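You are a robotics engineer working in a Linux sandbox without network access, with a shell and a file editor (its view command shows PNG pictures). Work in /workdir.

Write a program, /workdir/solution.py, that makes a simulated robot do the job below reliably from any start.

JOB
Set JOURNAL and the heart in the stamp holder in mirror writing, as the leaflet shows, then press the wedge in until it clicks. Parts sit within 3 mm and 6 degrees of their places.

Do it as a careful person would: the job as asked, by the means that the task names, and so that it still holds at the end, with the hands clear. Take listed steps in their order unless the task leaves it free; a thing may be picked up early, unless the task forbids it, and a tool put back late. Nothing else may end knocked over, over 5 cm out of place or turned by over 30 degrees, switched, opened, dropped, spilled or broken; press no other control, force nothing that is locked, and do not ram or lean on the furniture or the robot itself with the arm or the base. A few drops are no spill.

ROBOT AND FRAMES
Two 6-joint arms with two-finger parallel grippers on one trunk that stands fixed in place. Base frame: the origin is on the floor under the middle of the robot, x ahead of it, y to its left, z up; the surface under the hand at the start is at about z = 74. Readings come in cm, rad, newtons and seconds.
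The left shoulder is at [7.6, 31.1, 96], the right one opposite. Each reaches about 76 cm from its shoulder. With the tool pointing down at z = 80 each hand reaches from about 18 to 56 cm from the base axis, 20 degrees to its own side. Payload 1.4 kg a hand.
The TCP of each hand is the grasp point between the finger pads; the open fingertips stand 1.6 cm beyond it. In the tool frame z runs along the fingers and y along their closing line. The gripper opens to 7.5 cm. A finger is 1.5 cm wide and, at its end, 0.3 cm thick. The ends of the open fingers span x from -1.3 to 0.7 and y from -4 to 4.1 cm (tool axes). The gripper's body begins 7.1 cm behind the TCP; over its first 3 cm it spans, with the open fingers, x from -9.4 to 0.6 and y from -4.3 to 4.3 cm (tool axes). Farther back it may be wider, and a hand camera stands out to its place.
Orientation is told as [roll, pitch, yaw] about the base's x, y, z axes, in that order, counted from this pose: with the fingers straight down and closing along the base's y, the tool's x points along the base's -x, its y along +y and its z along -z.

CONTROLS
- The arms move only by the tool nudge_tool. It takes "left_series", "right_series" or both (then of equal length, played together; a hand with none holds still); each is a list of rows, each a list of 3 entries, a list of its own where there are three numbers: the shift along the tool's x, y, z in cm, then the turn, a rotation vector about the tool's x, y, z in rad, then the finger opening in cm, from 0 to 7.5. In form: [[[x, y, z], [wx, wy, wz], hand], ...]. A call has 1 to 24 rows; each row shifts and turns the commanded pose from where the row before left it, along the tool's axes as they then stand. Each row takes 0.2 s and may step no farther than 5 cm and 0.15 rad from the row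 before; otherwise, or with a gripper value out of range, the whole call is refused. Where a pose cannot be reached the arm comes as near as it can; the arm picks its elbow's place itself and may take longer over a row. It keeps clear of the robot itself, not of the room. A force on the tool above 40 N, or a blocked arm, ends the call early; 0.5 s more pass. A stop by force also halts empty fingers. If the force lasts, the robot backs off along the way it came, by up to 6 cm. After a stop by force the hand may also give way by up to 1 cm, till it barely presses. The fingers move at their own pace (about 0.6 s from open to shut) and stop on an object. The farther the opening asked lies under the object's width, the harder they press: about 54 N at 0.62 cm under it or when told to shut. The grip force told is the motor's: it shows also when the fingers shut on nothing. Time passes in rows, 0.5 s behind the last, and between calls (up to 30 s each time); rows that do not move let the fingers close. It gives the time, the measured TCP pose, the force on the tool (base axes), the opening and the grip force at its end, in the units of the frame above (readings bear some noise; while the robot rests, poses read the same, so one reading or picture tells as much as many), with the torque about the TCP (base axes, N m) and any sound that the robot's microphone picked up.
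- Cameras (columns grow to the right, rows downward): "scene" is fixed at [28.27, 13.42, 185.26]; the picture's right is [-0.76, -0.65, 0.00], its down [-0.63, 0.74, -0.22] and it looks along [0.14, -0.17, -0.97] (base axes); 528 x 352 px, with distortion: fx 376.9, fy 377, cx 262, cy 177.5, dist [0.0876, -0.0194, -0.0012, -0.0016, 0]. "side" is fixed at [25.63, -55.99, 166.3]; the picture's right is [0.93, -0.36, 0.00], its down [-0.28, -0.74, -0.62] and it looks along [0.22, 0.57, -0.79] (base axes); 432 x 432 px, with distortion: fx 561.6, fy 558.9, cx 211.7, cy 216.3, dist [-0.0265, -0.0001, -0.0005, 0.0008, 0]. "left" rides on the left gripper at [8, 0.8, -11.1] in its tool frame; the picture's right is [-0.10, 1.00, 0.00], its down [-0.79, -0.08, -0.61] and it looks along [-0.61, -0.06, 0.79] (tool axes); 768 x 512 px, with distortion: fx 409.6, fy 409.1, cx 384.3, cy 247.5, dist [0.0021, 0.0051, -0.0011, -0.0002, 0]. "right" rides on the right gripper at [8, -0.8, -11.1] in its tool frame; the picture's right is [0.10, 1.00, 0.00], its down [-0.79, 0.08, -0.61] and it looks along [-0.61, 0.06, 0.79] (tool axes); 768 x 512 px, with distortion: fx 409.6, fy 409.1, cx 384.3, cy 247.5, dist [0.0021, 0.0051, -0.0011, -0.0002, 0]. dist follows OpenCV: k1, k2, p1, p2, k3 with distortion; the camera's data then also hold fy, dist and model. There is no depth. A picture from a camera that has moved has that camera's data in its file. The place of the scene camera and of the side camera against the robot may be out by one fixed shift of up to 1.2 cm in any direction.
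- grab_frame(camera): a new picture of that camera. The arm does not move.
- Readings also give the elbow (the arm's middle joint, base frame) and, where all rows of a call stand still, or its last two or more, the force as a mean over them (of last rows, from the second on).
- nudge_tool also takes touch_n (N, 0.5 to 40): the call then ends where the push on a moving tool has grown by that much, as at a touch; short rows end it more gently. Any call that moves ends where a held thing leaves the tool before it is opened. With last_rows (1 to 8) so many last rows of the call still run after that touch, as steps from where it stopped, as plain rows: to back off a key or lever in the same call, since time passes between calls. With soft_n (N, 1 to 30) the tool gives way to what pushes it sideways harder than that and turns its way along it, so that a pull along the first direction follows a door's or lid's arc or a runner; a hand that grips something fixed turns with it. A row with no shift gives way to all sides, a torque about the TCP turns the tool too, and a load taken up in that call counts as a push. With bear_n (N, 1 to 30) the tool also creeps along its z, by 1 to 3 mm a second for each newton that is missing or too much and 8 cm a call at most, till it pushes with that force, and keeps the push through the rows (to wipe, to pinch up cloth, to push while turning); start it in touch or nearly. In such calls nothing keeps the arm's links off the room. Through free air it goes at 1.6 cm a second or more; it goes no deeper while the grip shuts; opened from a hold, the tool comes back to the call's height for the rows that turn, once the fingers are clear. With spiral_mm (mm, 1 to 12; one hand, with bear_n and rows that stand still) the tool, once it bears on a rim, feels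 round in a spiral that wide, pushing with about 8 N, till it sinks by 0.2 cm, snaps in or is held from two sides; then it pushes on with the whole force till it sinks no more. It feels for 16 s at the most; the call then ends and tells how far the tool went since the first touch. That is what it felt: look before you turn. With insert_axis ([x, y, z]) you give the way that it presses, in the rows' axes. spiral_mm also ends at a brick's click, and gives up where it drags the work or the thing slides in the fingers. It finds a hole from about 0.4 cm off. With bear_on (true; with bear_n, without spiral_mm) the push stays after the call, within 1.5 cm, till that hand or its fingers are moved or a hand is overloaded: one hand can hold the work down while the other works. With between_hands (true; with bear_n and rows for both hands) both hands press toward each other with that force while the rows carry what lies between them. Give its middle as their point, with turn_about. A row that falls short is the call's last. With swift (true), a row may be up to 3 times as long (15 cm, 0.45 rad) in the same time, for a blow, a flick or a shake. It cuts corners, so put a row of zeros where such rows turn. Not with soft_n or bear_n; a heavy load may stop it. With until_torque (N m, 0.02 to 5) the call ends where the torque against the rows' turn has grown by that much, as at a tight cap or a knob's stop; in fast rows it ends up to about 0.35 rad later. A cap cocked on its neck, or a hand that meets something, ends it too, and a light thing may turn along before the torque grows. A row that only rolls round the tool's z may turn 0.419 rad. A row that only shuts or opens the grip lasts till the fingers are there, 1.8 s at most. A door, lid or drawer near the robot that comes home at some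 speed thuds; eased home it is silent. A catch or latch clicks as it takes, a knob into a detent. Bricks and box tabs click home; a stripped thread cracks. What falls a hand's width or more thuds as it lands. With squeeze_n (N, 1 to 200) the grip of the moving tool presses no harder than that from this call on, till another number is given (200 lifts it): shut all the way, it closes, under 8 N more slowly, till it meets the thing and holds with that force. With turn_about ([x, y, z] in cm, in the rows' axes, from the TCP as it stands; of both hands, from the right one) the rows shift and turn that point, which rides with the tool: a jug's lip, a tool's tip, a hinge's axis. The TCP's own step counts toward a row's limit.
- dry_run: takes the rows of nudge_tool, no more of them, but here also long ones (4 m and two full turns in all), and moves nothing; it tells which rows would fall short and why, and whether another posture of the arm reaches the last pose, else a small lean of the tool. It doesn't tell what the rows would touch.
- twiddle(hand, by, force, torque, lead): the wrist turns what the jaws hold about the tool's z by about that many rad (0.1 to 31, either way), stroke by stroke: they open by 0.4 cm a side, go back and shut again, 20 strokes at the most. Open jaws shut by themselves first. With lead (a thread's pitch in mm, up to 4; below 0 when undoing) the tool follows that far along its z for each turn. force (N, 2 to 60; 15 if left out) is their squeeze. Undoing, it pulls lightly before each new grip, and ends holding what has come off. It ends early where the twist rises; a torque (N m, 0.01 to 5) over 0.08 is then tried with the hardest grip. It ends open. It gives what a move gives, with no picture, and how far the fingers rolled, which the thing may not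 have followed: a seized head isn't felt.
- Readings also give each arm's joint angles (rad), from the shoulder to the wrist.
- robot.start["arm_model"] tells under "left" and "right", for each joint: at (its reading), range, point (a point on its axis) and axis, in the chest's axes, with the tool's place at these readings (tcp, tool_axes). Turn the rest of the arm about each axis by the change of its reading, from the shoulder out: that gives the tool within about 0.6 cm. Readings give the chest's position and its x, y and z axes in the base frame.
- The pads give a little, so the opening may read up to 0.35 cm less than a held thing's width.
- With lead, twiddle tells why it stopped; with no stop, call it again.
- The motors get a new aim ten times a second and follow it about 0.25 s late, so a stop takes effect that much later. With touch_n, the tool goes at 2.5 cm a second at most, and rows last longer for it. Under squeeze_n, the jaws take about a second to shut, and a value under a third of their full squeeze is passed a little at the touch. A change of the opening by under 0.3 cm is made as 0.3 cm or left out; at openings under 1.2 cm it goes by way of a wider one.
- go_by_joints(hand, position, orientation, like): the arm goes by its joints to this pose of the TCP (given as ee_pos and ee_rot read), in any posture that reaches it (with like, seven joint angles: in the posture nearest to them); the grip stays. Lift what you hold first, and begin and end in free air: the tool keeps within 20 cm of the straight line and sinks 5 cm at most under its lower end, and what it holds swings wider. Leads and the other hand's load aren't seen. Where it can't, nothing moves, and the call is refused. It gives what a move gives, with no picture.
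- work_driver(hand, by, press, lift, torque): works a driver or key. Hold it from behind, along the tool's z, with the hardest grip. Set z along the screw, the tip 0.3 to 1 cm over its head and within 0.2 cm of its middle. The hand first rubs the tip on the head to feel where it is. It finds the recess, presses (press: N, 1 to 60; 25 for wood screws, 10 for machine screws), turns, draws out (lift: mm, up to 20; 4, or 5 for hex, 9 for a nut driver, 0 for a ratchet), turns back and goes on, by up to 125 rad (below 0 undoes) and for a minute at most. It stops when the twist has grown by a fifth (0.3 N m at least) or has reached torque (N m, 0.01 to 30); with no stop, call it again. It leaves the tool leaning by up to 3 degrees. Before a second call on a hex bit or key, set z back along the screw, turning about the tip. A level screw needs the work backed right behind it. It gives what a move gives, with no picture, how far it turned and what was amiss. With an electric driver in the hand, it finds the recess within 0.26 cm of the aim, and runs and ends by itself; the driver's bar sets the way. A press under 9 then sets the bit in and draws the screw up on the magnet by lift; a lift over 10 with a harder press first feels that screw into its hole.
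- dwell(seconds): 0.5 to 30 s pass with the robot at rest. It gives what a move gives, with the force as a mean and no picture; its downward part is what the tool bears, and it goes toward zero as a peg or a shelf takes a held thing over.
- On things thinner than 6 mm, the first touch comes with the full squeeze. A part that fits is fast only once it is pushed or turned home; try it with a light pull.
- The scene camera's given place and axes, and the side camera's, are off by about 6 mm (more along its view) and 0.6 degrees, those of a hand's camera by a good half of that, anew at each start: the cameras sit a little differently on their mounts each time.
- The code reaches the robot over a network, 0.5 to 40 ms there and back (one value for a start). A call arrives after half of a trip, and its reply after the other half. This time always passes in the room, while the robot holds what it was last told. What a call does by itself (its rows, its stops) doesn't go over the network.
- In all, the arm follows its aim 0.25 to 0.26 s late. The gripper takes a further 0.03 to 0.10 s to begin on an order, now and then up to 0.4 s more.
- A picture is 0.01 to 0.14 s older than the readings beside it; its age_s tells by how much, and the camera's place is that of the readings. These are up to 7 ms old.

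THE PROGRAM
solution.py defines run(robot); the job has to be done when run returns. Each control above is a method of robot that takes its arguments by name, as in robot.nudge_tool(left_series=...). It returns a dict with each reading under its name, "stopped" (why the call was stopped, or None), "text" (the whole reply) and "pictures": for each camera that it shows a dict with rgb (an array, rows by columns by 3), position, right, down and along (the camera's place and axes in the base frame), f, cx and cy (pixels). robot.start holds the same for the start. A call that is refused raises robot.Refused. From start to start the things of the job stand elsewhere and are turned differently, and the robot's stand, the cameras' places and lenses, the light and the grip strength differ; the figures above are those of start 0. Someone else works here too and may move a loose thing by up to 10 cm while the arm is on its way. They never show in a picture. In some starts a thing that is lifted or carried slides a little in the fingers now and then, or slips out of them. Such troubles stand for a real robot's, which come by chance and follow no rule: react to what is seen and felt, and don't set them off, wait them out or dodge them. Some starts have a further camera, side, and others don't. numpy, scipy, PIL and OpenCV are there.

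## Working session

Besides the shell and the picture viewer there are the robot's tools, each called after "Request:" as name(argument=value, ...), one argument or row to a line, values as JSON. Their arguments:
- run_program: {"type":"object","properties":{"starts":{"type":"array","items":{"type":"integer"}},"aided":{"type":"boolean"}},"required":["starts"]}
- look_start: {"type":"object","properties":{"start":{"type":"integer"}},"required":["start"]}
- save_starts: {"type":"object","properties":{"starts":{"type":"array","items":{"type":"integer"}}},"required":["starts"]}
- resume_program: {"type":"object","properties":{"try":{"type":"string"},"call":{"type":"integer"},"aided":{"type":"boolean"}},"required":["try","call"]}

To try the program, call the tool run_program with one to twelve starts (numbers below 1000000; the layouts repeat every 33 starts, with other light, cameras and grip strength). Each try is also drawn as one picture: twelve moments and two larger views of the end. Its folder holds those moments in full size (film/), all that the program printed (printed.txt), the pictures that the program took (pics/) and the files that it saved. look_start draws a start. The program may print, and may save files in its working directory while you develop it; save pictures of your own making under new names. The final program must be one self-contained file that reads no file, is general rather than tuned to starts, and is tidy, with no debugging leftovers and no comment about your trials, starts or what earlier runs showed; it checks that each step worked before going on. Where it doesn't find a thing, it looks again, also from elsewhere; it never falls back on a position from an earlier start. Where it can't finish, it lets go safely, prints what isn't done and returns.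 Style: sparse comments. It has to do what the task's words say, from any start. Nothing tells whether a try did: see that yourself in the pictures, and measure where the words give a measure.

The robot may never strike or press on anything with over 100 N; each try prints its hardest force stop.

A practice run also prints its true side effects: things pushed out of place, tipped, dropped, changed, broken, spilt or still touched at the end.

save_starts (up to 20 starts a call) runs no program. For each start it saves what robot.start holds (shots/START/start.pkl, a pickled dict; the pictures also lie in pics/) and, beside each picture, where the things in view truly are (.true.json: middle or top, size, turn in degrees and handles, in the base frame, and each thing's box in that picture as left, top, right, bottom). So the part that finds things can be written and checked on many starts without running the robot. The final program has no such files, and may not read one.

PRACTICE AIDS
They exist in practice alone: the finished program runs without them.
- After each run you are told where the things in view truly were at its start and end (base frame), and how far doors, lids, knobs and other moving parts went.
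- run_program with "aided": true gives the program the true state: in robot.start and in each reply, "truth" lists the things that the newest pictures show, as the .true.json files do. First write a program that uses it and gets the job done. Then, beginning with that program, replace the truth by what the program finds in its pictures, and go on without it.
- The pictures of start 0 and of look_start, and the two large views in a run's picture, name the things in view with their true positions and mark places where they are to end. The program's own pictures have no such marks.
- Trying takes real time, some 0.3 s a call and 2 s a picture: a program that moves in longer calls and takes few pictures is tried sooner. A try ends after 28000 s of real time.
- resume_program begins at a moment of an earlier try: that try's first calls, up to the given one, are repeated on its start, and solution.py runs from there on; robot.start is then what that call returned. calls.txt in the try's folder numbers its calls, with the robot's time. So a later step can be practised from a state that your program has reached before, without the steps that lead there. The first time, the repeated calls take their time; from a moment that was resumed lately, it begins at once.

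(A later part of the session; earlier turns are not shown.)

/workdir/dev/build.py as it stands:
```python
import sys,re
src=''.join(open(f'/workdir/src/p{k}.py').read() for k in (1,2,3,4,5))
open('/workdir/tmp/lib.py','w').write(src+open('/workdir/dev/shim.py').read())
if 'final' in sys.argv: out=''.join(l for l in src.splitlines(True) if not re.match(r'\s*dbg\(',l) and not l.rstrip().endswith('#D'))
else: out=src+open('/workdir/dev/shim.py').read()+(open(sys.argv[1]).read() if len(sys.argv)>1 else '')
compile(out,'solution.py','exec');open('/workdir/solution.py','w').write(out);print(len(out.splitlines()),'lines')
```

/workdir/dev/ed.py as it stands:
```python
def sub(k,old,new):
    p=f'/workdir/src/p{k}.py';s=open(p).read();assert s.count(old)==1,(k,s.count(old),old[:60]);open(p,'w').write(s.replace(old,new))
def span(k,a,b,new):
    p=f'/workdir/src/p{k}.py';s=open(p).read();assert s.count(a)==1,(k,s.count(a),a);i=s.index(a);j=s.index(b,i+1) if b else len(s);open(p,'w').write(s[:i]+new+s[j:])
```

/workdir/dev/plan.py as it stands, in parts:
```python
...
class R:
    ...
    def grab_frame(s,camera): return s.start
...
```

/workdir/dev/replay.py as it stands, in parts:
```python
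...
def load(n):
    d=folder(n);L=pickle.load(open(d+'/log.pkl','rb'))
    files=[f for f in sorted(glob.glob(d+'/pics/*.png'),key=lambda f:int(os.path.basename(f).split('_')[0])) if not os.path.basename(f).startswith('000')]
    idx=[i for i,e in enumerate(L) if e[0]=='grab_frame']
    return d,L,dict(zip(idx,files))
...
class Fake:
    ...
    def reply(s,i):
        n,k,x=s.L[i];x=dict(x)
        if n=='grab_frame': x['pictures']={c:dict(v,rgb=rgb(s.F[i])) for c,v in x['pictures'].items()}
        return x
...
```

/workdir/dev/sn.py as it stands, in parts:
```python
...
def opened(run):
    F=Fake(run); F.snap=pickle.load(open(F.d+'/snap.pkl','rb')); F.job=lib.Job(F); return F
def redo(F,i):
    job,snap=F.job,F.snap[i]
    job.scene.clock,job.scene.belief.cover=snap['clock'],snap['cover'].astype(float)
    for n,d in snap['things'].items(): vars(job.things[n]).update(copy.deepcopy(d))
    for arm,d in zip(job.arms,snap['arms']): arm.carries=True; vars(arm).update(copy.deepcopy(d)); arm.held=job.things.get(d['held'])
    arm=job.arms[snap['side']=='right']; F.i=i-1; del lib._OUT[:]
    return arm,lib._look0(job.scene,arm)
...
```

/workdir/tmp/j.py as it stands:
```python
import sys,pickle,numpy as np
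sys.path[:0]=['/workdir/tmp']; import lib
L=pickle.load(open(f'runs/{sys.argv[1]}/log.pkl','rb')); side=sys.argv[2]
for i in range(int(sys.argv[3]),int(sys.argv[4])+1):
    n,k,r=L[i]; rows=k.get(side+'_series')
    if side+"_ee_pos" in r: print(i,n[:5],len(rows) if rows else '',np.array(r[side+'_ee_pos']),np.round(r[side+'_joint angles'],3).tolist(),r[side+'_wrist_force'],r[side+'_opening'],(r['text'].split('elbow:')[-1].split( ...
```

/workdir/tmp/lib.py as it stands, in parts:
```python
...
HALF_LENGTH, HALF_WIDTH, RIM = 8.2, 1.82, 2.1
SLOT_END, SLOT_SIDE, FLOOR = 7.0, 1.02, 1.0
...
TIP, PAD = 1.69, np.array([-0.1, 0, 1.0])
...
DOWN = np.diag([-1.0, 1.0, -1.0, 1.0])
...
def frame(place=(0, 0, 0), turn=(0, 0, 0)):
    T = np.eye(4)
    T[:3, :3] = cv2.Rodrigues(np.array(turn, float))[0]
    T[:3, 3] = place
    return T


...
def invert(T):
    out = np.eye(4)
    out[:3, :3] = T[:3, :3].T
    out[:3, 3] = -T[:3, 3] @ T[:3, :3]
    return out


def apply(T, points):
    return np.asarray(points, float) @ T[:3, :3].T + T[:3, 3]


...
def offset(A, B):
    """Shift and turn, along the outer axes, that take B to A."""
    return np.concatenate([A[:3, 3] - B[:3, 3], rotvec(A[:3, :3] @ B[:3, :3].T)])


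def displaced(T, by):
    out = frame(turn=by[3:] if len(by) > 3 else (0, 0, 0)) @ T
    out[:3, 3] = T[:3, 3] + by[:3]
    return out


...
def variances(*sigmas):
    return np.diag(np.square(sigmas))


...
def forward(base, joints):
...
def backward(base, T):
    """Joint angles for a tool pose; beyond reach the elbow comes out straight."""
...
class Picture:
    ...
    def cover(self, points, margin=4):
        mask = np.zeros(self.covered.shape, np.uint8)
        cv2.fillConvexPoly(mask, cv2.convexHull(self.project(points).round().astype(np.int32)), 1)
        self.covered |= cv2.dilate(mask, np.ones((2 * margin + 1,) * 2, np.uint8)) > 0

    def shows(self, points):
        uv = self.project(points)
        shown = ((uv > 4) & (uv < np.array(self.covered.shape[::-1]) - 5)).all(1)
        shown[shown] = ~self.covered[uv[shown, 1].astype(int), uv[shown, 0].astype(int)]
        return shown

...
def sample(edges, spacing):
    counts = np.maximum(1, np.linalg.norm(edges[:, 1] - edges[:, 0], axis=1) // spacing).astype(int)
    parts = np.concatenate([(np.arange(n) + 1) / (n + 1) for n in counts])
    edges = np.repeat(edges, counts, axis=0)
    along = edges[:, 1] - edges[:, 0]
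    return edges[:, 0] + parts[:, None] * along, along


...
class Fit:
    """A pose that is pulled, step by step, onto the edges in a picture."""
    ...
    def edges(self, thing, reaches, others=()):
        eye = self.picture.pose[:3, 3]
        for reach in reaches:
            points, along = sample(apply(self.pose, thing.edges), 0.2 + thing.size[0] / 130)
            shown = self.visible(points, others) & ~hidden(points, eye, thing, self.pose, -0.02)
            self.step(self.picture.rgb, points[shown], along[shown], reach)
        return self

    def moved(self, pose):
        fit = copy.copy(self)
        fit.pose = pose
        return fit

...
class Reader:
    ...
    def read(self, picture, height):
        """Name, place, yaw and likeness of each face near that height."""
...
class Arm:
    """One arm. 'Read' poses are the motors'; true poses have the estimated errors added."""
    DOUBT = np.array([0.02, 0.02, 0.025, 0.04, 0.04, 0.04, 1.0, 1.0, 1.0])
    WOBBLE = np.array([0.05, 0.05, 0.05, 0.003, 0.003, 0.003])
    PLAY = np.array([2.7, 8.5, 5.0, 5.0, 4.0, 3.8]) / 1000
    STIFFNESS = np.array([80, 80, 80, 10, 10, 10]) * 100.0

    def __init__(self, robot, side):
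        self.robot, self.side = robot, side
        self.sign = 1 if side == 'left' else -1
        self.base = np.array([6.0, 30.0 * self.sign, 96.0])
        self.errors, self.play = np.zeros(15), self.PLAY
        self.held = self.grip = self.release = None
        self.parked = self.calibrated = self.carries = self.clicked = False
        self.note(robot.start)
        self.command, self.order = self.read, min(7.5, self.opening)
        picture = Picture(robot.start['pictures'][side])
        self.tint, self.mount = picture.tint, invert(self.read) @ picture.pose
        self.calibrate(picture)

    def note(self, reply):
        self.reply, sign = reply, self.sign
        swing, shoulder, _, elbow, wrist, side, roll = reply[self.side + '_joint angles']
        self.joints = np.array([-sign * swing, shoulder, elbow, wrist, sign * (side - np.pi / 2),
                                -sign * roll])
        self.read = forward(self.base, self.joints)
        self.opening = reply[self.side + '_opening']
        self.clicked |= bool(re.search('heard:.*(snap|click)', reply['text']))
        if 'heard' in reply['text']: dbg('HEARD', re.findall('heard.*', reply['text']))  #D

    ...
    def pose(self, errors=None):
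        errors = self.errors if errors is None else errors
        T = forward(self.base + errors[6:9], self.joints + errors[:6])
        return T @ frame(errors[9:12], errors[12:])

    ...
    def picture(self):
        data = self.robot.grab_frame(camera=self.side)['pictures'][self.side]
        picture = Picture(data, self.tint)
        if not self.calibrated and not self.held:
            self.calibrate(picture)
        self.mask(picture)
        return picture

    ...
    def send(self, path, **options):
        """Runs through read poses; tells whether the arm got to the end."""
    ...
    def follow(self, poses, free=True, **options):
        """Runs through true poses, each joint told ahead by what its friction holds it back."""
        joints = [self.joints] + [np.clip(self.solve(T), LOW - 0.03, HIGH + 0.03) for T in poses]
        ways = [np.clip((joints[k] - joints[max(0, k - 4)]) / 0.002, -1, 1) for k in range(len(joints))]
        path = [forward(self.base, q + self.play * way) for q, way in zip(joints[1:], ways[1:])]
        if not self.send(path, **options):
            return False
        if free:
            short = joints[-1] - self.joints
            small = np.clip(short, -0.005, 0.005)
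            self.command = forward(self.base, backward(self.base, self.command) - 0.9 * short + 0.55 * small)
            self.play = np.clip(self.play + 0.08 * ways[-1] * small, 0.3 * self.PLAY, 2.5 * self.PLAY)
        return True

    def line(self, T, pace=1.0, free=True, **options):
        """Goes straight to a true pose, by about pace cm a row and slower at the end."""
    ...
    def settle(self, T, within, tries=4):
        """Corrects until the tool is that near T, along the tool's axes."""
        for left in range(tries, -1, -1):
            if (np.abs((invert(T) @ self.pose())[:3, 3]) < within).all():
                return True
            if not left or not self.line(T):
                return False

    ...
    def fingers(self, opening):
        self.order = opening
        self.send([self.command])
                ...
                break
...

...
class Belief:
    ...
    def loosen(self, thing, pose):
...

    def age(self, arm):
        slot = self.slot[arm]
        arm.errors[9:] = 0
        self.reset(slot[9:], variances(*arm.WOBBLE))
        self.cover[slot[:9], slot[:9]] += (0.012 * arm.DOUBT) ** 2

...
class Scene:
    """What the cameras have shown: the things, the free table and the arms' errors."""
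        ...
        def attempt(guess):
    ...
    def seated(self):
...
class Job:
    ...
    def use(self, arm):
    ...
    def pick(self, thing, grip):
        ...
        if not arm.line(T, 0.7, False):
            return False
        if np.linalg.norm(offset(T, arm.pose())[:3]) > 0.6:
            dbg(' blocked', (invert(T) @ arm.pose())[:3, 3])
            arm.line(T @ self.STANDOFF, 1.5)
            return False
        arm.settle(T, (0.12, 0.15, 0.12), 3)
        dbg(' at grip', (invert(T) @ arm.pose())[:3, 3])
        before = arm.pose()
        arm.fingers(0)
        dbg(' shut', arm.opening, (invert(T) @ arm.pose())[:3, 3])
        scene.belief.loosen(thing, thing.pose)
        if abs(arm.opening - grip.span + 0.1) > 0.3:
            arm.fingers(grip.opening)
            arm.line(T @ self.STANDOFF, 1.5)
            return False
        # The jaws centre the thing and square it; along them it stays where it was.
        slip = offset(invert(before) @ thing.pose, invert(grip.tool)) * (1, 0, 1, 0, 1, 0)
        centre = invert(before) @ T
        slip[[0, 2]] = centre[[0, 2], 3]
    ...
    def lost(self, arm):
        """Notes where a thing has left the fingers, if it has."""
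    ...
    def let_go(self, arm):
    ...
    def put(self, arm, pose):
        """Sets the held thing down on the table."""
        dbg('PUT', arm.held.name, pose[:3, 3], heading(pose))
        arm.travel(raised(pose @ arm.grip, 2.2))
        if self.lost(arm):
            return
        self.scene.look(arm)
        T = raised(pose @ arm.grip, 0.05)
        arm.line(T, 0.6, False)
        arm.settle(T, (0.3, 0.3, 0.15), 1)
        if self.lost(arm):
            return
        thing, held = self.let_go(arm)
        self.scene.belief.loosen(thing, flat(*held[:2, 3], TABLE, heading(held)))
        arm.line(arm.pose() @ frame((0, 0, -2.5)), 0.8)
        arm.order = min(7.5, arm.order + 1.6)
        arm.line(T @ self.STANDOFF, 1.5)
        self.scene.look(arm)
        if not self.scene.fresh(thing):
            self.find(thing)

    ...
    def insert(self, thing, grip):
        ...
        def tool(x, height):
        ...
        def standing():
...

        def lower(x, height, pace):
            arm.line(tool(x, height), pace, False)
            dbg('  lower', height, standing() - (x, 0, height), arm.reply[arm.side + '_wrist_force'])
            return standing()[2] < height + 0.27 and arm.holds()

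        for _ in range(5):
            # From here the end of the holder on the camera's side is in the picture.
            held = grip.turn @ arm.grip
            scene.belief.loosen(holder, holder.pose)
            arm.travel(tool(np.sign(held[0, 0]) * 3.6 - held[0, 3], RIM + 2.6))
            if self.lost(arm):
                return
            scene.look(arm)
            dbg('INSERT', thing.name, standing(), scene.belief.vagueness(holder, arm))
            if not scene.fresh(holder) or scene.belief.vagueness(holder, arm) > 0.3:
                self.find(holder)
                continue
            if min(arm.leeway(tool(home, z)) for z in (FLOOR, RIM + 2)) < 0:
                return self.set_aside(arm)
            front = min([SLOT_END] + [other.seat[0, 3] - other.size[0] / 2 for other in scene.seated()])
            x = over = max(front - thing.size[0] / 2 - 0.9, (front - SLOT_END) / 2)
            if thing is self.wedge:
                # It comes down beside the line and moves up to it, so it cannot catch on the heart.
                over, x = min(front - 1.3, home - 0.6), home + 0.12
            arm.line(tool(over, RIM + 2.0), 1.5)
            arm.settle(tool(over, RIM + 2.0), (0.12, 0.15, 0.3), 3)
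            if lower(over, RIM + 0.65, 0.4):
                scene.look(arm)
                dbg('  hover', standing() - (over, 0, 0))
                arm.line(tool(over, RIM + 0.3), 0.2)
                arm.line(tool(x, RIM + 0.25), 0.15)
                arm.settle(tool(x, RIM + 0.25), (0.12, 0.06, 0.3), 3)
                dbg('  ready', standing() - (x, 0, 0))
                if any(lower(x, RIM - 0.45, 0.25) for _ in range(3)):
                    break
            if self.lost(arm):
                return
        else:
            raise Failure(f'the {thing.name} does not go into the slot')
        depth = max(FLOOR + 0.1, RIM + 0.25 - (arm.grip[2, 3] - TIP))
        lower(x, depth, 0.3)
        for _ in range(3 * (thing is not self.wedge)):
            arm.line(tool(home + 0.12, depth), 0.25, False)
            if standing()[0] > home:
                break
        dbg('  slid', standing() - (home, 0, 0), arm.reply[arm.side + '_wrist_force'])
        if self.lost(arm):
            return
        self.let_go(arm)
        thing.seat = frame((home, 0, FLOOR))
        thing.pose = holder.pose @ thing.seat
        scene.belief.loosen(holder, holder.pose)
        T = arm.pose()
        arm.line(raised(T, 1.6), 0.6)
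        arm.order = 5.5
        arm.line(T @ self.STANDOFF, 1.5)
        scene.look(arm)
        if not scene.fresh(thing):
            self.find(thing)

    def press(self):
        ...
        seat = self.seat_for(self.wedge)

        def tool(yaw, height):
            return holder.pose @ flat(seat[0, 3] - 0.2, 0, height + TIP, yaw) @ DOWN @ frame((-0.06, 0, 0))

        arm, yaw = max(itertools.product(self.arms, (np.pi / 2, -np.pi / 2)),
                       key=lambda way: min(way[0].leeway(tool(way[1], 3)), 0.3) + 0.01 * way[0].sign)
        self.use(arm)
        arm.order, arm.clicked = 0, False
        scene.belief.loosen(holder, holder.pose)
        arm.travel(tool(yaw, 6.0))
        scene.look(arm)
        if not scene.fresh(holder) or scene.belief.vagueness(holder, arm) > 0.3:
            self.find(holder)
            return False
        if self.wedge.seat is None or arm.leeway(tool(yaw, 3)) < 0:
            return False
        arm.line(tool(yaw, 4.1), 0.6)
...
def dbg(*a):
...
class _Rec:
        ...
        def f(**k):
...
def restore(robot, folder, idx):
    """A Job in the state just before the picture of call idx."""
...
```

```bash
cd /workdir && cat > tmp/an2.py <<'EOF'
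import sys,pickle,numpy as np
sys.path[:0]=['/workdir/tmp']; from lib import *
rec,H,err=pickle.load(open('runs/019_start24/rec.pkl','rb'))
base=np.array([6,30,96.]); P=apply(H,(-2,0,2)); q0=rec[0][3]
def tp(q): return apply(invert(forward(base+err[6:9],q+err[:6])),P)
seen=np.array([apply(invert(r[4])@r[5],(-2,0,2)) for r in rec])
Q=np.array([r[3] for r in rec]); C=np.array([r[2] for r in rec]); F=np.array([r[8] for r in rec])
ee=np.array([r[7]-forward(base,r[3])[:3,3] for r in rec]); print('ee-FK',ee.mean(0),ee.std(0).round(3))
def res(Qs): d=seen-np.array([tp(q) for q in Qs]); return d-d.mean(0)
def rob(d): return np.round(1.48*np.median(np.abs(d-np.median(d,0)),0),3).tolist(), d.std(0).round(3).tolist()
print('read',rob(res(Q))); print('cmd',rob(res(C)))
def play(Q,b):
    out=[Q[0]-b]; 
    for q in Q[1:]: out.append(np.clip(out[-1],q-b,q+b))
    return np.array(out)
for j in range(6):
    for b in (1,2,2.5,3,4,6):
        B=np.zeros(6); B[0]=.0025; B[j]=b/1e3; print(j,b,rob(res(play(Q,B))))
B=np.zeros(6); B[0]=.0025
d=res(play(Q,B)); Rm=rec[0][4][:3,:3]
print('corr with ee-FK', np.round(np.corrcoef(np.c_[d,ee@Rm].T)[:3,3:],2))
print('corr with F', np.round(np.corrcoef(np.c_[d,F@Rm].T)[:3,3:],2))
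print('corr with Q-C', np.round(np.corrcoef(np.c_[d,Q-C].T)[:3,3:],2))
print(np.unique(Q[:,0].round(3))[:20], np.unique(Q[:,2].round(3))[:20], np.unique(Q[:,4].round(3))[:20])
EOF
python tmp/an2.py
```

```text
ee-FK [-0. -0. -0.] [0.02 0.03 0.03]
read ([0.061, 0.051, 0.026], [0.079, 0.06, 0.029])
cmd ([0.113, 0.103, 0.076], [0.126, 0.1, 0.117])
0 1 ([0.048, 0.041, 0.026], [0.075, 0.047, 0.029])
0 2 ([0.043, 0.032, 0.026], [0.074, 0.04, 0.029])
0 2.5 ([0.051, 0.037, 0.026], [0.075, 0.04, 0.029])
0 3 ([0.055, 0.031, 0.026], [0.075, 0.039, 0.029])
0 4 ([0.055, 0.036, 0.027], [0.077, 0.043, 0.029])
0 6 ([0.058, 0.04, 0.027], [0.086, 0.066, 0.029])
1 1 ([0.049, 0.038, 0.035], [0.075, 0.04, 0.033])
1 2 ([0.052, 0.042, 0.042], [0.075, 0.043, 0.045])
1 2.5 ([0.057, 0.043, 0.059], [0.076, 0.045, 0.055])
1 3 ([0.063, 0.049, 0.062], [0.078, 0.047, 0.067])
1 4 ([0.071, 0.056, 0.066], [0.083, 0.052, 0.092])
1 6 ([0.081, 0.07, 0.065], [0.1, 0.065, 0.145])
2 1 ([0.062, 0.043, 0.03], [0.08, 0.044, 0.032])
2 2 ([0.079, 0.066, 0.046], [0.09, 0.056, 0.041])
2 2.5 ([0.091, 0.078, 0.053], [0.096, 0.062, 0.046])
2 3 ([0.102, 0.082, 0.052], [0.101, 0.066, 0.051])
2 4 ([0.138, 0.098, 0.068], [0.117, 0.077, 0.062])
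2 6 ([0.205, 0.128, 0.103], [0.157, 0.103, 0.085])
3 1 ([0.063, 0.033, 0.024], [0.075, 0.039, 0.029])
3 2 ([0.073, 0.039, 0.027], [0.085, 0.047, 0.03])
3 2.5 ([0.083, 0.045, 0.028], [0.091, 0.052, 0.031])
3 3 ([0.079, 0.056, 0.031], [0.095, 0.056, 0.032])
3 4 ([0.098, 0.065, 0.033], [0.106, 0.065, 0.034])
3 6 ([0.14, 0.094, 0.038], [0.131, 0.083, 0.038])
4 1 ([0.05, 0.036, 0.025], [0.073, 0.037, 0.03])
4 2 ([0.06, 0.047, 0.025], [0.074, 0.044, 0.03])
4 2.5 ([0.059, 0.057, 0.027], [0.075, 0.051, 0.03])
4 3 ([0.066, 0.062, 0.029], [0.077, 0.057, 0.03])
4 4 ([0.072, 0.065, 0.03], [0.083, 0.071, 0.031])
4 6 ([0.077, 0.065, 0.033], [0.097, 0.104, 0.033])
5 1 ([0.052, 0.037, 0.026], [0.075, 0.04, 0.029])
5 2 ([0.051, 0.037, 0.026], [0.075, 0.041, 0.029])
5 2.5 ([0.051, 0.04, 0.026], [0.075, 0.041, 0.029])
5 3 ([0.05, 0.043, 0.026], [0.075, 0.042, 0.029])
5 4 ([0.05, 0.047, 0.026], [0.075, 0.042, 0.029])
5 6 ([0.049, 0.048, 0.026], [0.075, 0.044, 0.029])
corr with ee-FK [[-0.4   0.25 -0.2 ]
 [ 0.29 -0.34  0.27]
 [-0.24  0.18 -0.53]]
corr with F [[ 0.39 -0.37  0.07]
 [-0.31  0.25 -0.13]
 [ 0.1  -0.09 -0.06]]
corr with Q-C [[-0.08 -0.02  0.04  0.03 -0.07  0.01]
 [ 0.01 -0.11 -0.14 -0.07 -0.22 -0.14]
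 [-0.02 -0.1  -0.14  0.17 -0.04  0.  ]]
[-0.98 -0.98 -0.98 -0.98 -0.98 -0.97 -0.97 -0.97 -0.97 -0.96 -0.96 -0.96 -0.96 -0.96] [1.45 1.46 1.46 1.47 1.47 1.47 1.48 1.48 1.48 1.48 1.48 1.48 1.49 1.49 1.49 1.5  1.5  1.5  1.51 1.51] [-0.01 -0.01 -0.    0.    0.01  0.01  0.02  0.02  0.02  0.02  0.02  0.02  0.03  0.03  0.04  0.04  0.04  0.05]
```

```bash
cd /workdir && cat >> tmp/an2.py <<'EOF'
print()
L=pickle.load(open('runs/019_start24/log.pkl','rb'))
reps=[r for n,k,r in L if n=='nudge_tool']; pics=[r['pictures']['left'] for n,k,r in L if n=='grab_frame'][-len(rec):]
from scipy.spatial.transform import Rotation as Ro
def eeT(r):
    T=frame(r['left_ee_pos']); T[:3,:3]=Ro.from_euler('xyz',r['left_ee_rot']).as_matrix()@DOWN[:3,:3]; return T
def camT(p):
    T=frame(p['position']); T[:3,:3]=Ro.from_matrix(np.array([p['right'],p['down'],p['along']]).T).as_matrix(); return T
print(pics[0])
dE=np.array([offset(eeT(r),forward(base,q)) for r,q in zip(reps,Q)]); print(dE.mean(0).round(4).tolist(),dE.std(0).round(4).tolist())
M=invert(eeT(reps[0]))@camT(pics[0])
dC=np.array([offset(camT(p)@invert(M),eeT(r)) for r,p in zip(reps,pics)]); print(dC.std(0).round(4).tolist())
for a,b in ((0,0),(.5,0),(1,0),(.5,.5),(1,1)):
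    Qs=np.array([backward(base,displaced(forward(base,q),np.r_[a*d[:3],b*d[3:]])) for q,d in zip(Q,dE)])
    for bb in (0.002,0.0025,0.003): print(a,b,bb,rob(res(play(Qs,np.eye(6)[0]*bb))))
Qs=np.array([backward(base,camT(p)@invert(M)) for p in pics]); print('cam',rob(res(play(Qs,B))))
EOF
python tmp/an2.py | tail -19
```

```text
{'position': array([30.17,  8.25, 96.6 ]), 'right': array([ 1.  , -0.03,  0.03]), 'down': array([-0.04, -0.79,  0.62]), 'along': array([ 0.  , -0.62, -0.79]), 'f': 409.6, 'cx': 384.3, 'cy': 247.5, 'fy': 409.1, 'dist': array([ 0.  ,  0.01, -0.  , -0.  ,  0.  ]), 'model': 'radial', 'age_s': 0.092}
[-0.0, -0.0007, -0.0013, -0.0, -0.0001, 0.0001] [0.0225, 0.0263, 0.0252, 0.001, 0.0009, 0.0011]
[0.0161, 0.015, 0.0166, 0.0006, 0.0007, 0.0007]
0 0 0.002 ([0.043, 0.032, 0.026], [0.074, 0.04, 0.029])
0 0 0.0025 ([0.051, 0.037, 0.026], [0.075, 0.04, 0.029])
0 0 0.003 ([0.055, 0.031, 0.026], [0.075, 0.039, 0.029])
0.5 0 0.002 ([0.038, 0.028, 0.02], [0.069, 0.035, 0.025])
0.5 0 0.0025 ([0.045, 0.031, 0.02], [0.069, 0.034, 0.025])
0.5 0 0.003 ([0.048, 0.032, 0.02], [0.07, 0.034, 0.025])
1 0 0.002 ([0.039, 0.029, 0.024], [0.067, 0.032, 0.027])
1 0 0.0025 ([0.043, 0.023, 0.024], [0.066, 0.031, 0.027])
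1 0 0.003 ([0.05, 0.025, 0.024], [0.066, 0.032, 0.027])
0.5 0.5 0.002 ([0.045, 0.027, 0.02], [0.068, 0.034, 0.025])
0.5 0.5 0.0025 ([0.047, 0.027, 0.02], [0.068, 0.032, 0.025])
0.5 0.5 0.003 ([0.052, 0.028, 0.02], [0.069, 0.033, 0.025])
1 1 0.002 ([0.044, 0.03, 0.024], [0.067, 0.032, 0.026])
1 1 0.0025 ([0.041, 0.025, 0.024], [0.066, 0.031, 0.026])
1 1 0.003 ([0.042, 0.027, 0.023], [0.067, 0.031, 0.026])
cam ([0.039, 0.023, 0.017], [0.066, 0.03, 0.025])
```

```bash
cd /workdir && cat > tmp/x1.py <<'EOF'

def _run(robot):
    job, arm = restore(robot, '/workdir/runs/017_start24', 258)
    scene = job.scene; A = job.things['A']
    arm.held = None; arm.note(robot.dwell(seconds=0.5)); arm.order = 3.4
    def meas(tag):
        p = arm.picture(); pose = A.pose
        best = max((Fit(p, displaced(pose, (a, b, c)), variances(1, 1, 1, .01, .01, .05)).edges(A, (4, 3, 2, 2)) for a in (-.4, 0, .4) for b in (-.4, 0, .4) for c in (0, .5)), key=lambda f: f.quality)
        t = arm.pose()
        print(tag, arm.joints.round(3).tolist(), 'q %.2f' % best.quality, 'seen', (invert(t) @ best.pose)[:3, 3], 'pred', (invert(t) @ pose)[:3, 3])
    meas('before')
    arm.command = arm.read
    arm.fingers(0)
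    meas('shut')
EOF
python dev/build.py tmp/x1.py; python dev/sn.py 2.5 2 017_start24:258:250,100,520,300 017_start24:260 | cut -c1-150
```

```text
1614 lines
258   like 0.73 0.78 -0.03
258   hand A 0.64 22 [-0.91 -0.   -0.    0.   -0.05 -0.  ]
258    holder 0.74 150 ends 6 6 True
258  look right ho0.7  w [ 0.09 -0.02  0.08]
260   like 0.91 -0.03 0.89
260   hand A 0.62 24 [ 0.25 -0.    0.01 -0.    0.1   0.  ]
260    holder 0.72 162 ends 35 37 True
260  look right ho0.7 J@6.36,0.05 O@4.85,-0.02 w [-0. -0.  0.]
```

Request:
resume_program(
  try="017_start24",
  call=256,
)

```text
start 24: the program ran to its end; ended at 350 s after 7 calls; force stops 0; side effects: type a is still touched; picture: runs/020_start24/film.png
truly, at the start (base frame, cm): stamp holder middle [68.2, -3.9, 75.0], turned -98.0 degrees; letter j block middle [55.8, 9.2, 75.6], turned -102.0 degrees; letter o block middle [49.9, 10.4, 75.6], turned -102.0 degrees; letter u block middle [57.9, -22.3, 75.6], turned -117.0 degrees; letter r block middle [63.3, -25.0, 75.6], turned -117.0 degrees; letter n block middle [51.0, 15.8, 75.6], turned -102.0 degrees; letter a block middle [58.0, 19.9, 75.6], turned -102.0 degrees; letter l block middle [52.1, 21.1, 75.6], turned -102.0 degrees; heart block middle [55.5, -27.3, 75.6], turned -117.0 degrees; locking wedge middle [53.0, -32.2, 75.5], turned -117.0 degrees; letter t block middle [58.4, -34.9, 75.6], turned -117.0 degrees
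truly, at the end (base frame, cm): stamp holder middle [30.1, -0.2, 75.0], turned -89.0 degrees; letter j block middle [30.2, -6.6, 76.2], turned -89.0 degrees; letter o block middle [30.2, -5.1, 76.2], turned -89.0 degrees; letter u block middle [30.2, -3.5, 76.2], turned -89.0 degrees; letter r block middle [30.1, -1.9, 76.2], turned -89.0 degrees; letter n block middle [30.1, -0.1, 76.2], turned -89.0 degrees; letter a block middle [39.0, 8.2, 75.3], turned -44.0 degrees; letter l block middle [52.1, 21.1, 75.6], turned -102.0 degrees; heart block middle [58.0, -25.6, 75.6], turned -117.0 degrees; locking wedge middle [53.0, -32.2, 75.5], turned -117.0 degrees; grey type tray middle [53.9, 15.1, 74.4], turned -102.0 degrees; letter e block middle [56.9, 14.5, 75.6], turned -102.0 degrees; white type tray middle [58.1, -28.6, 74.4], turned -117.0 degrees; letter s block middle [60.8, -29.9, 75.6], turned -117.0 degrees
before [0.942, 1.199, 0.798, 1.147, 0.007, -1.477] q 0.76 seen [-0.39 -0.04  2.66] pred [-0.11 -0.08  2.9 ]
shut [0.942, 1.196, 0.817, 1.133, 0.007, -1.477] q 1.00 seen [-0.44  0.04  2.48] pred [-0.13 -0.24  2.58]
calls 5 real 4
```

View /workdir/tmp/a.png

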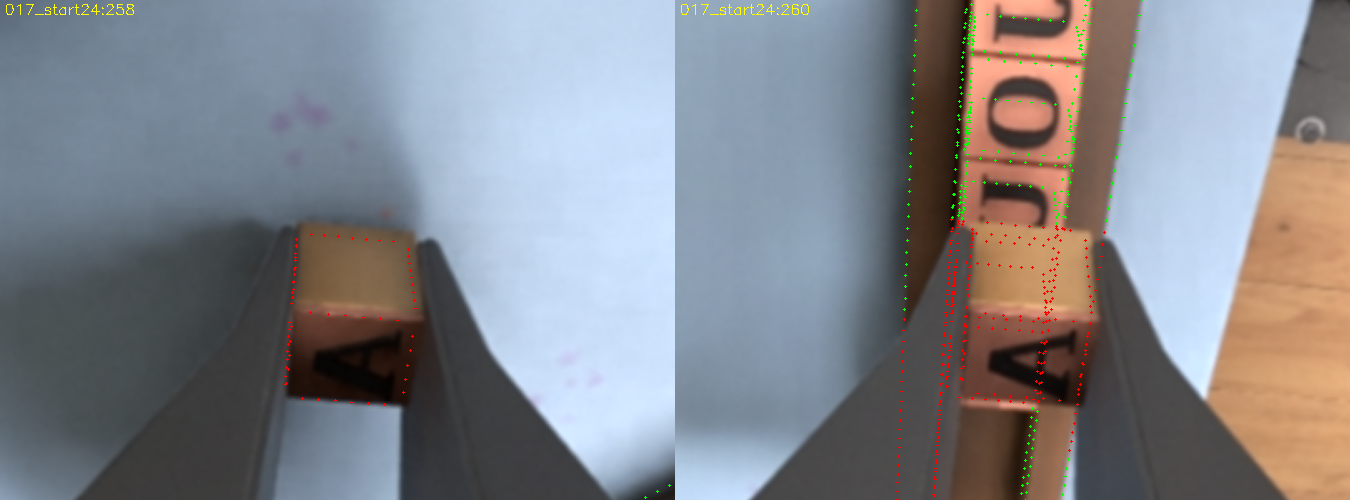

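```bash
cd /workdir && cat > tmp/x3.py <<'EOF'

def _run(robot):
    for c in ('right', 'scene'):
        r = robot.grab_frame(camera=c)
        tr = r['truth']; tr = tr['things'] if isinstance(tr, dict) else tr
        for t in tr:
            if any(w in t['name'] for w in ('wedge', 'heart', 'holder', 'letter l')): print(c, t['name'], t['centre'], t['yaw'], t['tilt'], t['foot_top_z'])
EOF
python dev/build.py tmp/x3.py; python tmp/j.py 017_start13 right 308 318
```

```text
1607 lines
308 nudge 9 [31.29  7.78 81.13] [1.047, 0.892, 0.0, 1.21, 0.949, 1.593, -0.648] [-4.1, -8.5, 0.3] 1.66 
309 nudge 5 [31.29  7.95 79.93] [1.052, 0.909, 0.0, 1.229, 0.909, 1.599, -0.648] [1.0, -0.4, 1.2] 1.66 
311 nudge 3 [31.21  7.99 79.77] [1.054, 0.913, 0.0, 1.23, 0.906, 1.6, -0.646] [1.3, 1.6, 2.5] 1.66 
312 nudge 9 [31.3  7.2 79.8] [1.044, 0.873, 0.0, 1.304, 0.859, 1.602, -0.653] [-1.7, -1.4, 0.6] 1.66 
313 nudge 1 [31.27  7.18 79.78] [1.044, 0.871, 0.0, 1.307, 0.855, 1.599, -0.653] [0.5, 2.4, 3.1] 1.66 
314 nudge 1 [31.23  7.05 79.74] [1.042, 0.873, 0.0, 1.304, 0.864, 1.595, -0.653] [-1.5, -1.3, 1.8] 1.66 
315 nudge 1 [31.13  7.05 79.74] [1.044, 0.873, 0.0, 1.304, 0.866, 1.597, -0.654] [-3.7, -5.8, 2.9] 1.66 
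316 nudge 5 [31.25  7.05 79.72] [1.042, 0.874, 0.0, 1.304, 0.864, 1.597, -0.656] [0.9, 2.4, 7.0] 1.66 
317 nudge 5 [31.24  7.06 79.72] [1.042, 0.874, 0.0, 1.304, 0.864, 1.597, -0.654] [0.3, 3.2, 6.3] 1.66 
318 nudge 5 [31.24  7.05 79.72] [1.042, 0.874, 0.0, 1.304, 0.864, 1.597, -0.654] [0.5, 1.9, 6.5] 1.66 
```

Request:
resume_program(
  try="017_start13",
  call=316,
  aided=true,
)

```text
start 13: the program ran to its end; ended at 427 s after 5 calls; force stops 0; side effects: type wedge is still touched; picture: runs/021_start13/film.png
truly, at the start (base frame, cm): stamp holder middle [63.8, 0.1, 75.0], turned -134.0 degrees; letter j block middle [60.9, 23.7, 75.6], turned -65.0 degrees; letter o block middle [55.5, 21.2, 75.6], turned -65.0 degrees; letter u block middle [44.3, -19.7, 75.6], turned -64.0 degrees; letter r block middle [49.6, -17.0, 75.6], turned -64.0 degrees; letter n block middle [53.1, 26.2, 75.6], turned -65.0 degrees; letter a block middle [56.2, 33.7, 75.6], turned -65.0 degrees; letter l block middle [50.8, 31.2, 75.6], turned -65.0 degrees; heart block middle [46.7, -24.6, 75.6], turned -64.0 degrees; locking wedge middle [49.1, -29.6, 75.5], turned -64.0 degrees; white type tray middle [49.4, -23.3, 74.4], turned -64.0 degrees; letter t block middle [54.5, -26.9, 75.6], turned -64.0 degrees; letter s block middle [52.1, -22.0, 75.6], turned -64.0 degrees; grey type tray middle [55.8, 27.4, 74.4], turned -65.0 degrees; letter e block middle [58.6, 28.7, 75.6], turned -65.0 degrees
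truly, at the end (base frame, cm): stamp holder middle [32.0, -1.6, 75.0], turned -87.0 degrees; letter j block middle [32.3, -8.0, 76.2], turned -87.0 degrees; letter o block middle [32.3, -6.5, 76.2], turned -87.0 degrees; letter u block middle [32.2, -4.8, 76.2], turned -87.0 degrees; letter r block middle [32.1, -3.2, 76.2], turned -87.0 degrees; letter n block middle [32.0, -1.6, 76.2], turned -87.0 degrees; letter a block middle [31.9, 0.1, 76.2], turned -87.0 degrees; letter l block middle [31.9, 1.7, 76.2], turned -86.0 degrees; heart block middle [31.8, 3.4, 76.2], turned -88.0 degrees; locking wedge middle [31.6, 5.1, 77.2], turned 93.0 degrees; grey type tray middle [55.8, 27.4, 74.4], turned -65.0 degrees; white type tray middle [49.4, -23.3, 74.4], turned -64.0 degrees; letter s block middle [52.1, -22.0, 75.6], turned -64.0 degrees; letter e block middle [58.6, 28.7, 75.6], turned -65.0 degrees; letter t block middle [54.5, -26.9, 75.6], turned -64.0 degrees
right stamp holder [32.0, -1.6, 75.0] -87.0 0 [74.0, 76.1]
right letter l block [31.9, 1.7, 76.2] -86.0 0 [75.0, 77.5]
right heart block [31.8, 3.4, 76.2] -88.0 0 [75.0, 77.5]
right locking wedge [31.6, 5.1, 77.2] 93.0 2 [76.1, 78.3]
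scene stamp holder [32.0, -1.6, 75.0] -87.0 0 [74.0, 76.1]
scene letter l block [31.9, 1.7, 76.2] -86.0 0 [75.0, 77.5]
scene heart block [31.8, 3.4, 76.2] -88.0 0 [75.0, 77.5]
scene locking wedge [31.6, 5.1, 77.2] 93.0 2 [76.1, 78.3]
calls 3 real 3
```

```bash
cd /workdir && cat > tmp/e3.py <<'EOF'
import sys; sys.path[:0]=['/workdir/dev']
from ed import *
sub(3,"PLAY = np.array([2.7, 8.5, 5.0, 5.0, 4.0, 3.8]) / 1000","PLAY = np.array([5.0, 8.5, 5.0, 5.0, 4.0, 3.8]) / 1000\n    BACKLASH = 0.0025")
sub(3,"        self.note(robot.start)\n","        self.swing = 0.0\n        self.note(robot.start)\n")
sub(3,'''        self.joints = np.array([-sign * swing, shoulder, elbow, wrist, sign * (side - np.pi / 2),
                                -sign * roll])
        self.read = forward(self.base, self.joints)
''','''        self.read = forward(self.base, [-sign * swing, shoulder, elbow, wrist,
                                        sign * (side - np.pi / 2), -sign * roll])
        self.read[:3, 3] += 0.75 * (reply[self.side + '_ee_pos'] - self.read[:3, 3])
        self.joints = backward(self.base, self.read)
        self.swing += np.clip(0, *(self.joints[0] - self.swing + np.array([-1, 1]) * self.BACKLASH))
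        self.joints[0] = self.swing
''')
sub(3,'''        if not self.send(path, **options):
            return False
        if free:''','''        self.swing = next((q[0] for q in joints[::-1] if abs(q[0] - joints[-1][0]) > 0.008), self.swing)
        if not self.send(path, **options):
            return False
        if free:''')
sub(3,'''    def age(self, arm):''','''    def nudge(self, thing):
        """Allows for a thing having been pushed a little."""
        slot = self.slot[thing]
        self.cover[slot, slot] += np.square([0.4, 0.4, 0, 0, 0, 0.04])

    def age(self, arm):''')
sub(5,'''            held = grip.turn @ arm.grip
            scene.belief.loosen(holder, holder.pose)
''','''            held = grip.turn @ arm.grip
            self.use(arm)
            scene.belief.nudge(holder)
''')
sub(5,'''        thing.pose = holder.pose @ thing.seat
        scene.belief.loosen(holder, holder.pose)''','''        thing.pose = holder.pose @ thing.seat
        scene.belief.nudge(holder)''')
sub(5,'''        arm.order, arm.clicked = 0, False
        scene.belief.loosen(holder, holder.pose)''','''        arm.order, arm.clicked = 0, False
        scene.belief.nudge(holder)''')
sub(5,'''        before = arm.pose()
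        arm.fingers(0)
''','''        before = arm.pose()
        arm.fingers(0)
        before = displaced(before, offset(arm.pose(), before) * (0.5, 0.5, 1, 0, 0, 0))
''')
span(5,"        depth = max(FLOOR + 0.1","        if self.lost(arm):\n            return\n        self.let_go(arm)",'''        for _ in range(3 * (thing is not self.wedge)):
            arm.line(tool(home + 0.35, RIM - 0.5), 0.25, False)
            if standing()[0] > home + 0.2:
                break
        dbg('  slid', standing() - (home, 0, 0), arm.reply[arm.side + '_wrist_force'])
        lower(standing()[0], max(FLOOR, RIM + 0.15 - (arm.grip[2, 3] - TIP)), 0.2)
''')
sub(5,'''                over, x = min(front - 1.3, home - 0.6), home + 0.12''','''                over, x = min(front - 1.3, home - 0.6), home + 0.35''')
sub(5,'''                arm.line(tool(over, RIM + 0.3), 0.2)
                arm.line(tool(x, RIM + 0.25), 0.15)
                arm.settle(tool(x, RIM + 0.25), (0.12, 0.06, 0.3), 3)
''','''                arm.line(tool(over, RIM + 0.5), 0.2)
                arm.line(tool(x, RIM + 0.45), 0.15)
                arm.settle(tool(x, RIM + 0.45), (0.12, 0.06, 0.3), 3)
''')
sub(5,"any(lower(x, RIM - 0.45, 0.25)","any(lower(x, RIM - 0.5, 0.25)")
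EOF
python tmp/e3.py && python dev/build.py && python - <<'EOF'
import sys,pickle,numpy as np
sys.path[:0]=['/workdir/tmp']; from lib import *
L=pickle.load(open('runs/017_start14/log.pkl','rb'))
for side,sign in (('left',1),('right',-1)):
    d=[]
    for n,k,r in L:
        if side+'_ee_pos' in r:
            s,sh,_,e,w,si,ro=r[side+'_joint angles']; d.append(np.array(r[side+'_ee_pos'])-forward(np.array([6,30*sign,96.]),[-sign*s,sh,e,w,sign*(si-np.pi/2),-sign*ro])[:3,3])
    print(np.mean(d,0),np.std(d,0),np.abs(d).max(0))
EOF
```

```text
1612 lines
[-0.01 -0.01 -0.  ] [0.02 0.03 0.03] [0.06 0.09 0.11]
[-0.   -0.01 -0.  ] [0.03 0.03 0.02] [0.07 0.08 0.06]
```

```bash
cd /workdir && cat > tmp/h.py <<'EOF'
import sys,time; sys.path[:0]=['/workdir/dev']
from sn import *
from lib import *
old=lib.Scene.find_holder
class Done(Exception): pass
def fh(s,picture,attempt):
    holder=s.holder
    if holder.pose is None: raise Done
    pts=sample(apply(holder.pose,holder.edges),1)[0]
    if picture.shows(pts).mean()<0.15: raise Done
    a=old(s,picture,attempt)
    inside=lambda pose:[(t,pose@t.seat) for t in s.seated()]
    base=a or attempt(holder.pose)
    poses=[base.pose@frame((0,y,0)) for y in (0,-.4,.4,-.8,.8,-1.2,1.2)]
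    b=max((base.moved(p).edges(holder,(4,3,2,2),inside(p)) for p in poses),key=lambda f:f.quality)
    d=(invert(base.pose)@b.pose)[:3,3]
    rng=np.linalg.norm(holder.pose[:3,3]-picture.pose[:3,3])
    if a is None and rng<32 or (a and (b.quality>a.quality+0.05 or np.abs(d).max()>0.2)): print(cur,'a',a and (round(a.quality,2),a.count),'b',round(b.quality,2),b.count,d,'range',round(rng),flush=True)
    N[0]+=1
    raise Done
lib.Scene.find_holder=fh; N=[0]
for d in sorted(glob.glob('runs/017*'))[int(sys.argv[1])::2]:
    F=opened(d)
    for i in sorted(F.snap):
        if any(a['held']=='holder' for a in F.snap[i]['arms']): continue
        for a in F.snap[i]['arms']: a['swing']=a['joints'][0]
        cur=f'{d[5:]}:{i}'
        try: redo(F,i)
        except Done: pass
print(N)
EOF
(OMP_NUM_THREADS=1 python tmp/h.py 0 > tmp/h0.txt 2>&1 & OMP_NUM_THREADS=1 python tmp/h.py 1 > tmp/h1.txt 2>&1; wait); cat tmp/h0.txt tmp/h1.txt
```

```text
017_start10:71 a (np.float64(0.69), 118) b 0.68 126 [ 0.23  0.   -0.01] range 17
017_start10:134 a None b 0.28 155 [-0.04 -0.81  0.26] range 22
017_start10:137 a None b 0.82 266 [ 0.25 -0.24  0.13] range 24
017_start10:143 a None b 0.37 145 [-0.    0.52 -0.15] range 27
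017_start10:150 a None b 0.39 203 [-0.12 -1.48 -0.03] range 27
017_start10:157 a None b 0.39 202 [-0.1  -1.48  0.03] range 27
017_start10:164 a None b 0.38 142 [ 0.44  0.47 -0.19] range 27
017_start12:312 a (np.float64(0.87), 53) b 0.83 66 [-0.29 -0.   -0.  ] range 17
017_start14:284 a (np.float64(0.51), 150) b 0.54 181 [ 0.14  0.39 -0.19] range 23
017_start3:213 a None b 0.78 184 [ 0.19  0.01 -0.01] range 23
017_start3:216 a None b 0.67 277 [-0.01 -0.02  0.02] range 24
017_start5:94 a None b 0.65 316 [-0.05  0.1   0.16] range 24
[244]
017_start11:343 a (np.float64(0.77), 61) b 0.65 85 [-0.24  0.   -0.  ] range 16
017_start11:352 a (np.float64(0.63), 89) b 0.64 76 [-0.01  0.83 -0.02] range 22
017_start11:365 a None b 0.6 198 [-0.12 -0.33 -0.08] range 21
017_start11:381 a None b 0.86 211 [0.3  0.05 0.08] range 22
017_start13:57 a None b 0.36 196 [0.03 1.   0.03] range 31
017_start13:61 a None b 0.35 159 [ 0.47 -1.6  -0.44] range 27
017_start13:63 a None b 0.33 198 [-0.4  -1.15  0.12] range 22
017_start13:82 a (np.float64(0.51), 59) b 0.55 71 [-0.11  0.45  0.03] range 43
017_start13:339 a None b 0.86 174 [-0.09 -0.18 -0.04] range 21
017_start13:345 a (np.float64(0.56), 188) b 0.7 184 [-0.87  0.84  0.78] range 25
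017_start19:115 a None b 0.84 212 [ 0.05 -0.2  -0.01] range 29
017_start19:120 a None b 0.8 65 [ 0.15 -0.28 -0.04] range 26
017_start19:154 a None b 0.75 116 [ 0.1  -0.22  0.02] range 30
017_start19:158 a (np.float64(0.72), 95) b 0.77 95 [-0.03 -0.1  -0.06] range 26
017_start19:286 a (np.float64(0.62), 129) b 0.67 102 [-0.06  0.85 -0.09] range 22
017_start19:310 a (np.float64(0.65), 84) b 0.65 66 [-0.05  0.86 -0.09] range 22
017_start24:38 a None b 0.65 321 [0.03 0.8  0.27] range 20
017_start24:58 a None b 0.74 235 [-0.07  0.6   0.38] range 25
017_start24:104 a (np.float64(0.53), 53) b 0.6 57 [ 0.21 -0.95 -0.3 ] range 32
017_start4:18 a None b 0.48 259 [ 1.53 -1.2   0.69] range 21
017_start4:21 a None b 0.57 306 [ 0.05 -0.29  0.08] range 24
017_start4:208 a None b 0.61 150 [ 0.08 -0.16 -0.1 ] range 30
017_start4:223 a (np.float64(0.91), 44) b 1.0 22 [-0.03 -0.88  0.03] range 24
017_start4:241 a None b 0.63 194 [ 0.11 -0.05 -0.08] range 28
017_start4:244 a (np.float64(0.56), 57) b 0.92 38 [ 0.01 -0.9   0.01] range 23
017_start4:251 a (np.float64(0.62), 142) b 0.73 147 [-0.01  0.02  0.15] range 22
017_start4:271 a (np.float64(0.69), 144) b 0.76 147 [-0.01  0.01  0.06] range 22
017_start4:298 a (np.float64(0.72), 58) b 0.58 85 [-0.22  0.    0.  ] range 16
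017_start9:242 a (np.float64(0.8), 70) b 0.76 82 [-0.25  0.   -0.  ] range 17
017_start9:285 a None b 0.79 229 [ 0.24 -0.22  0.02] range 22
[289]
```

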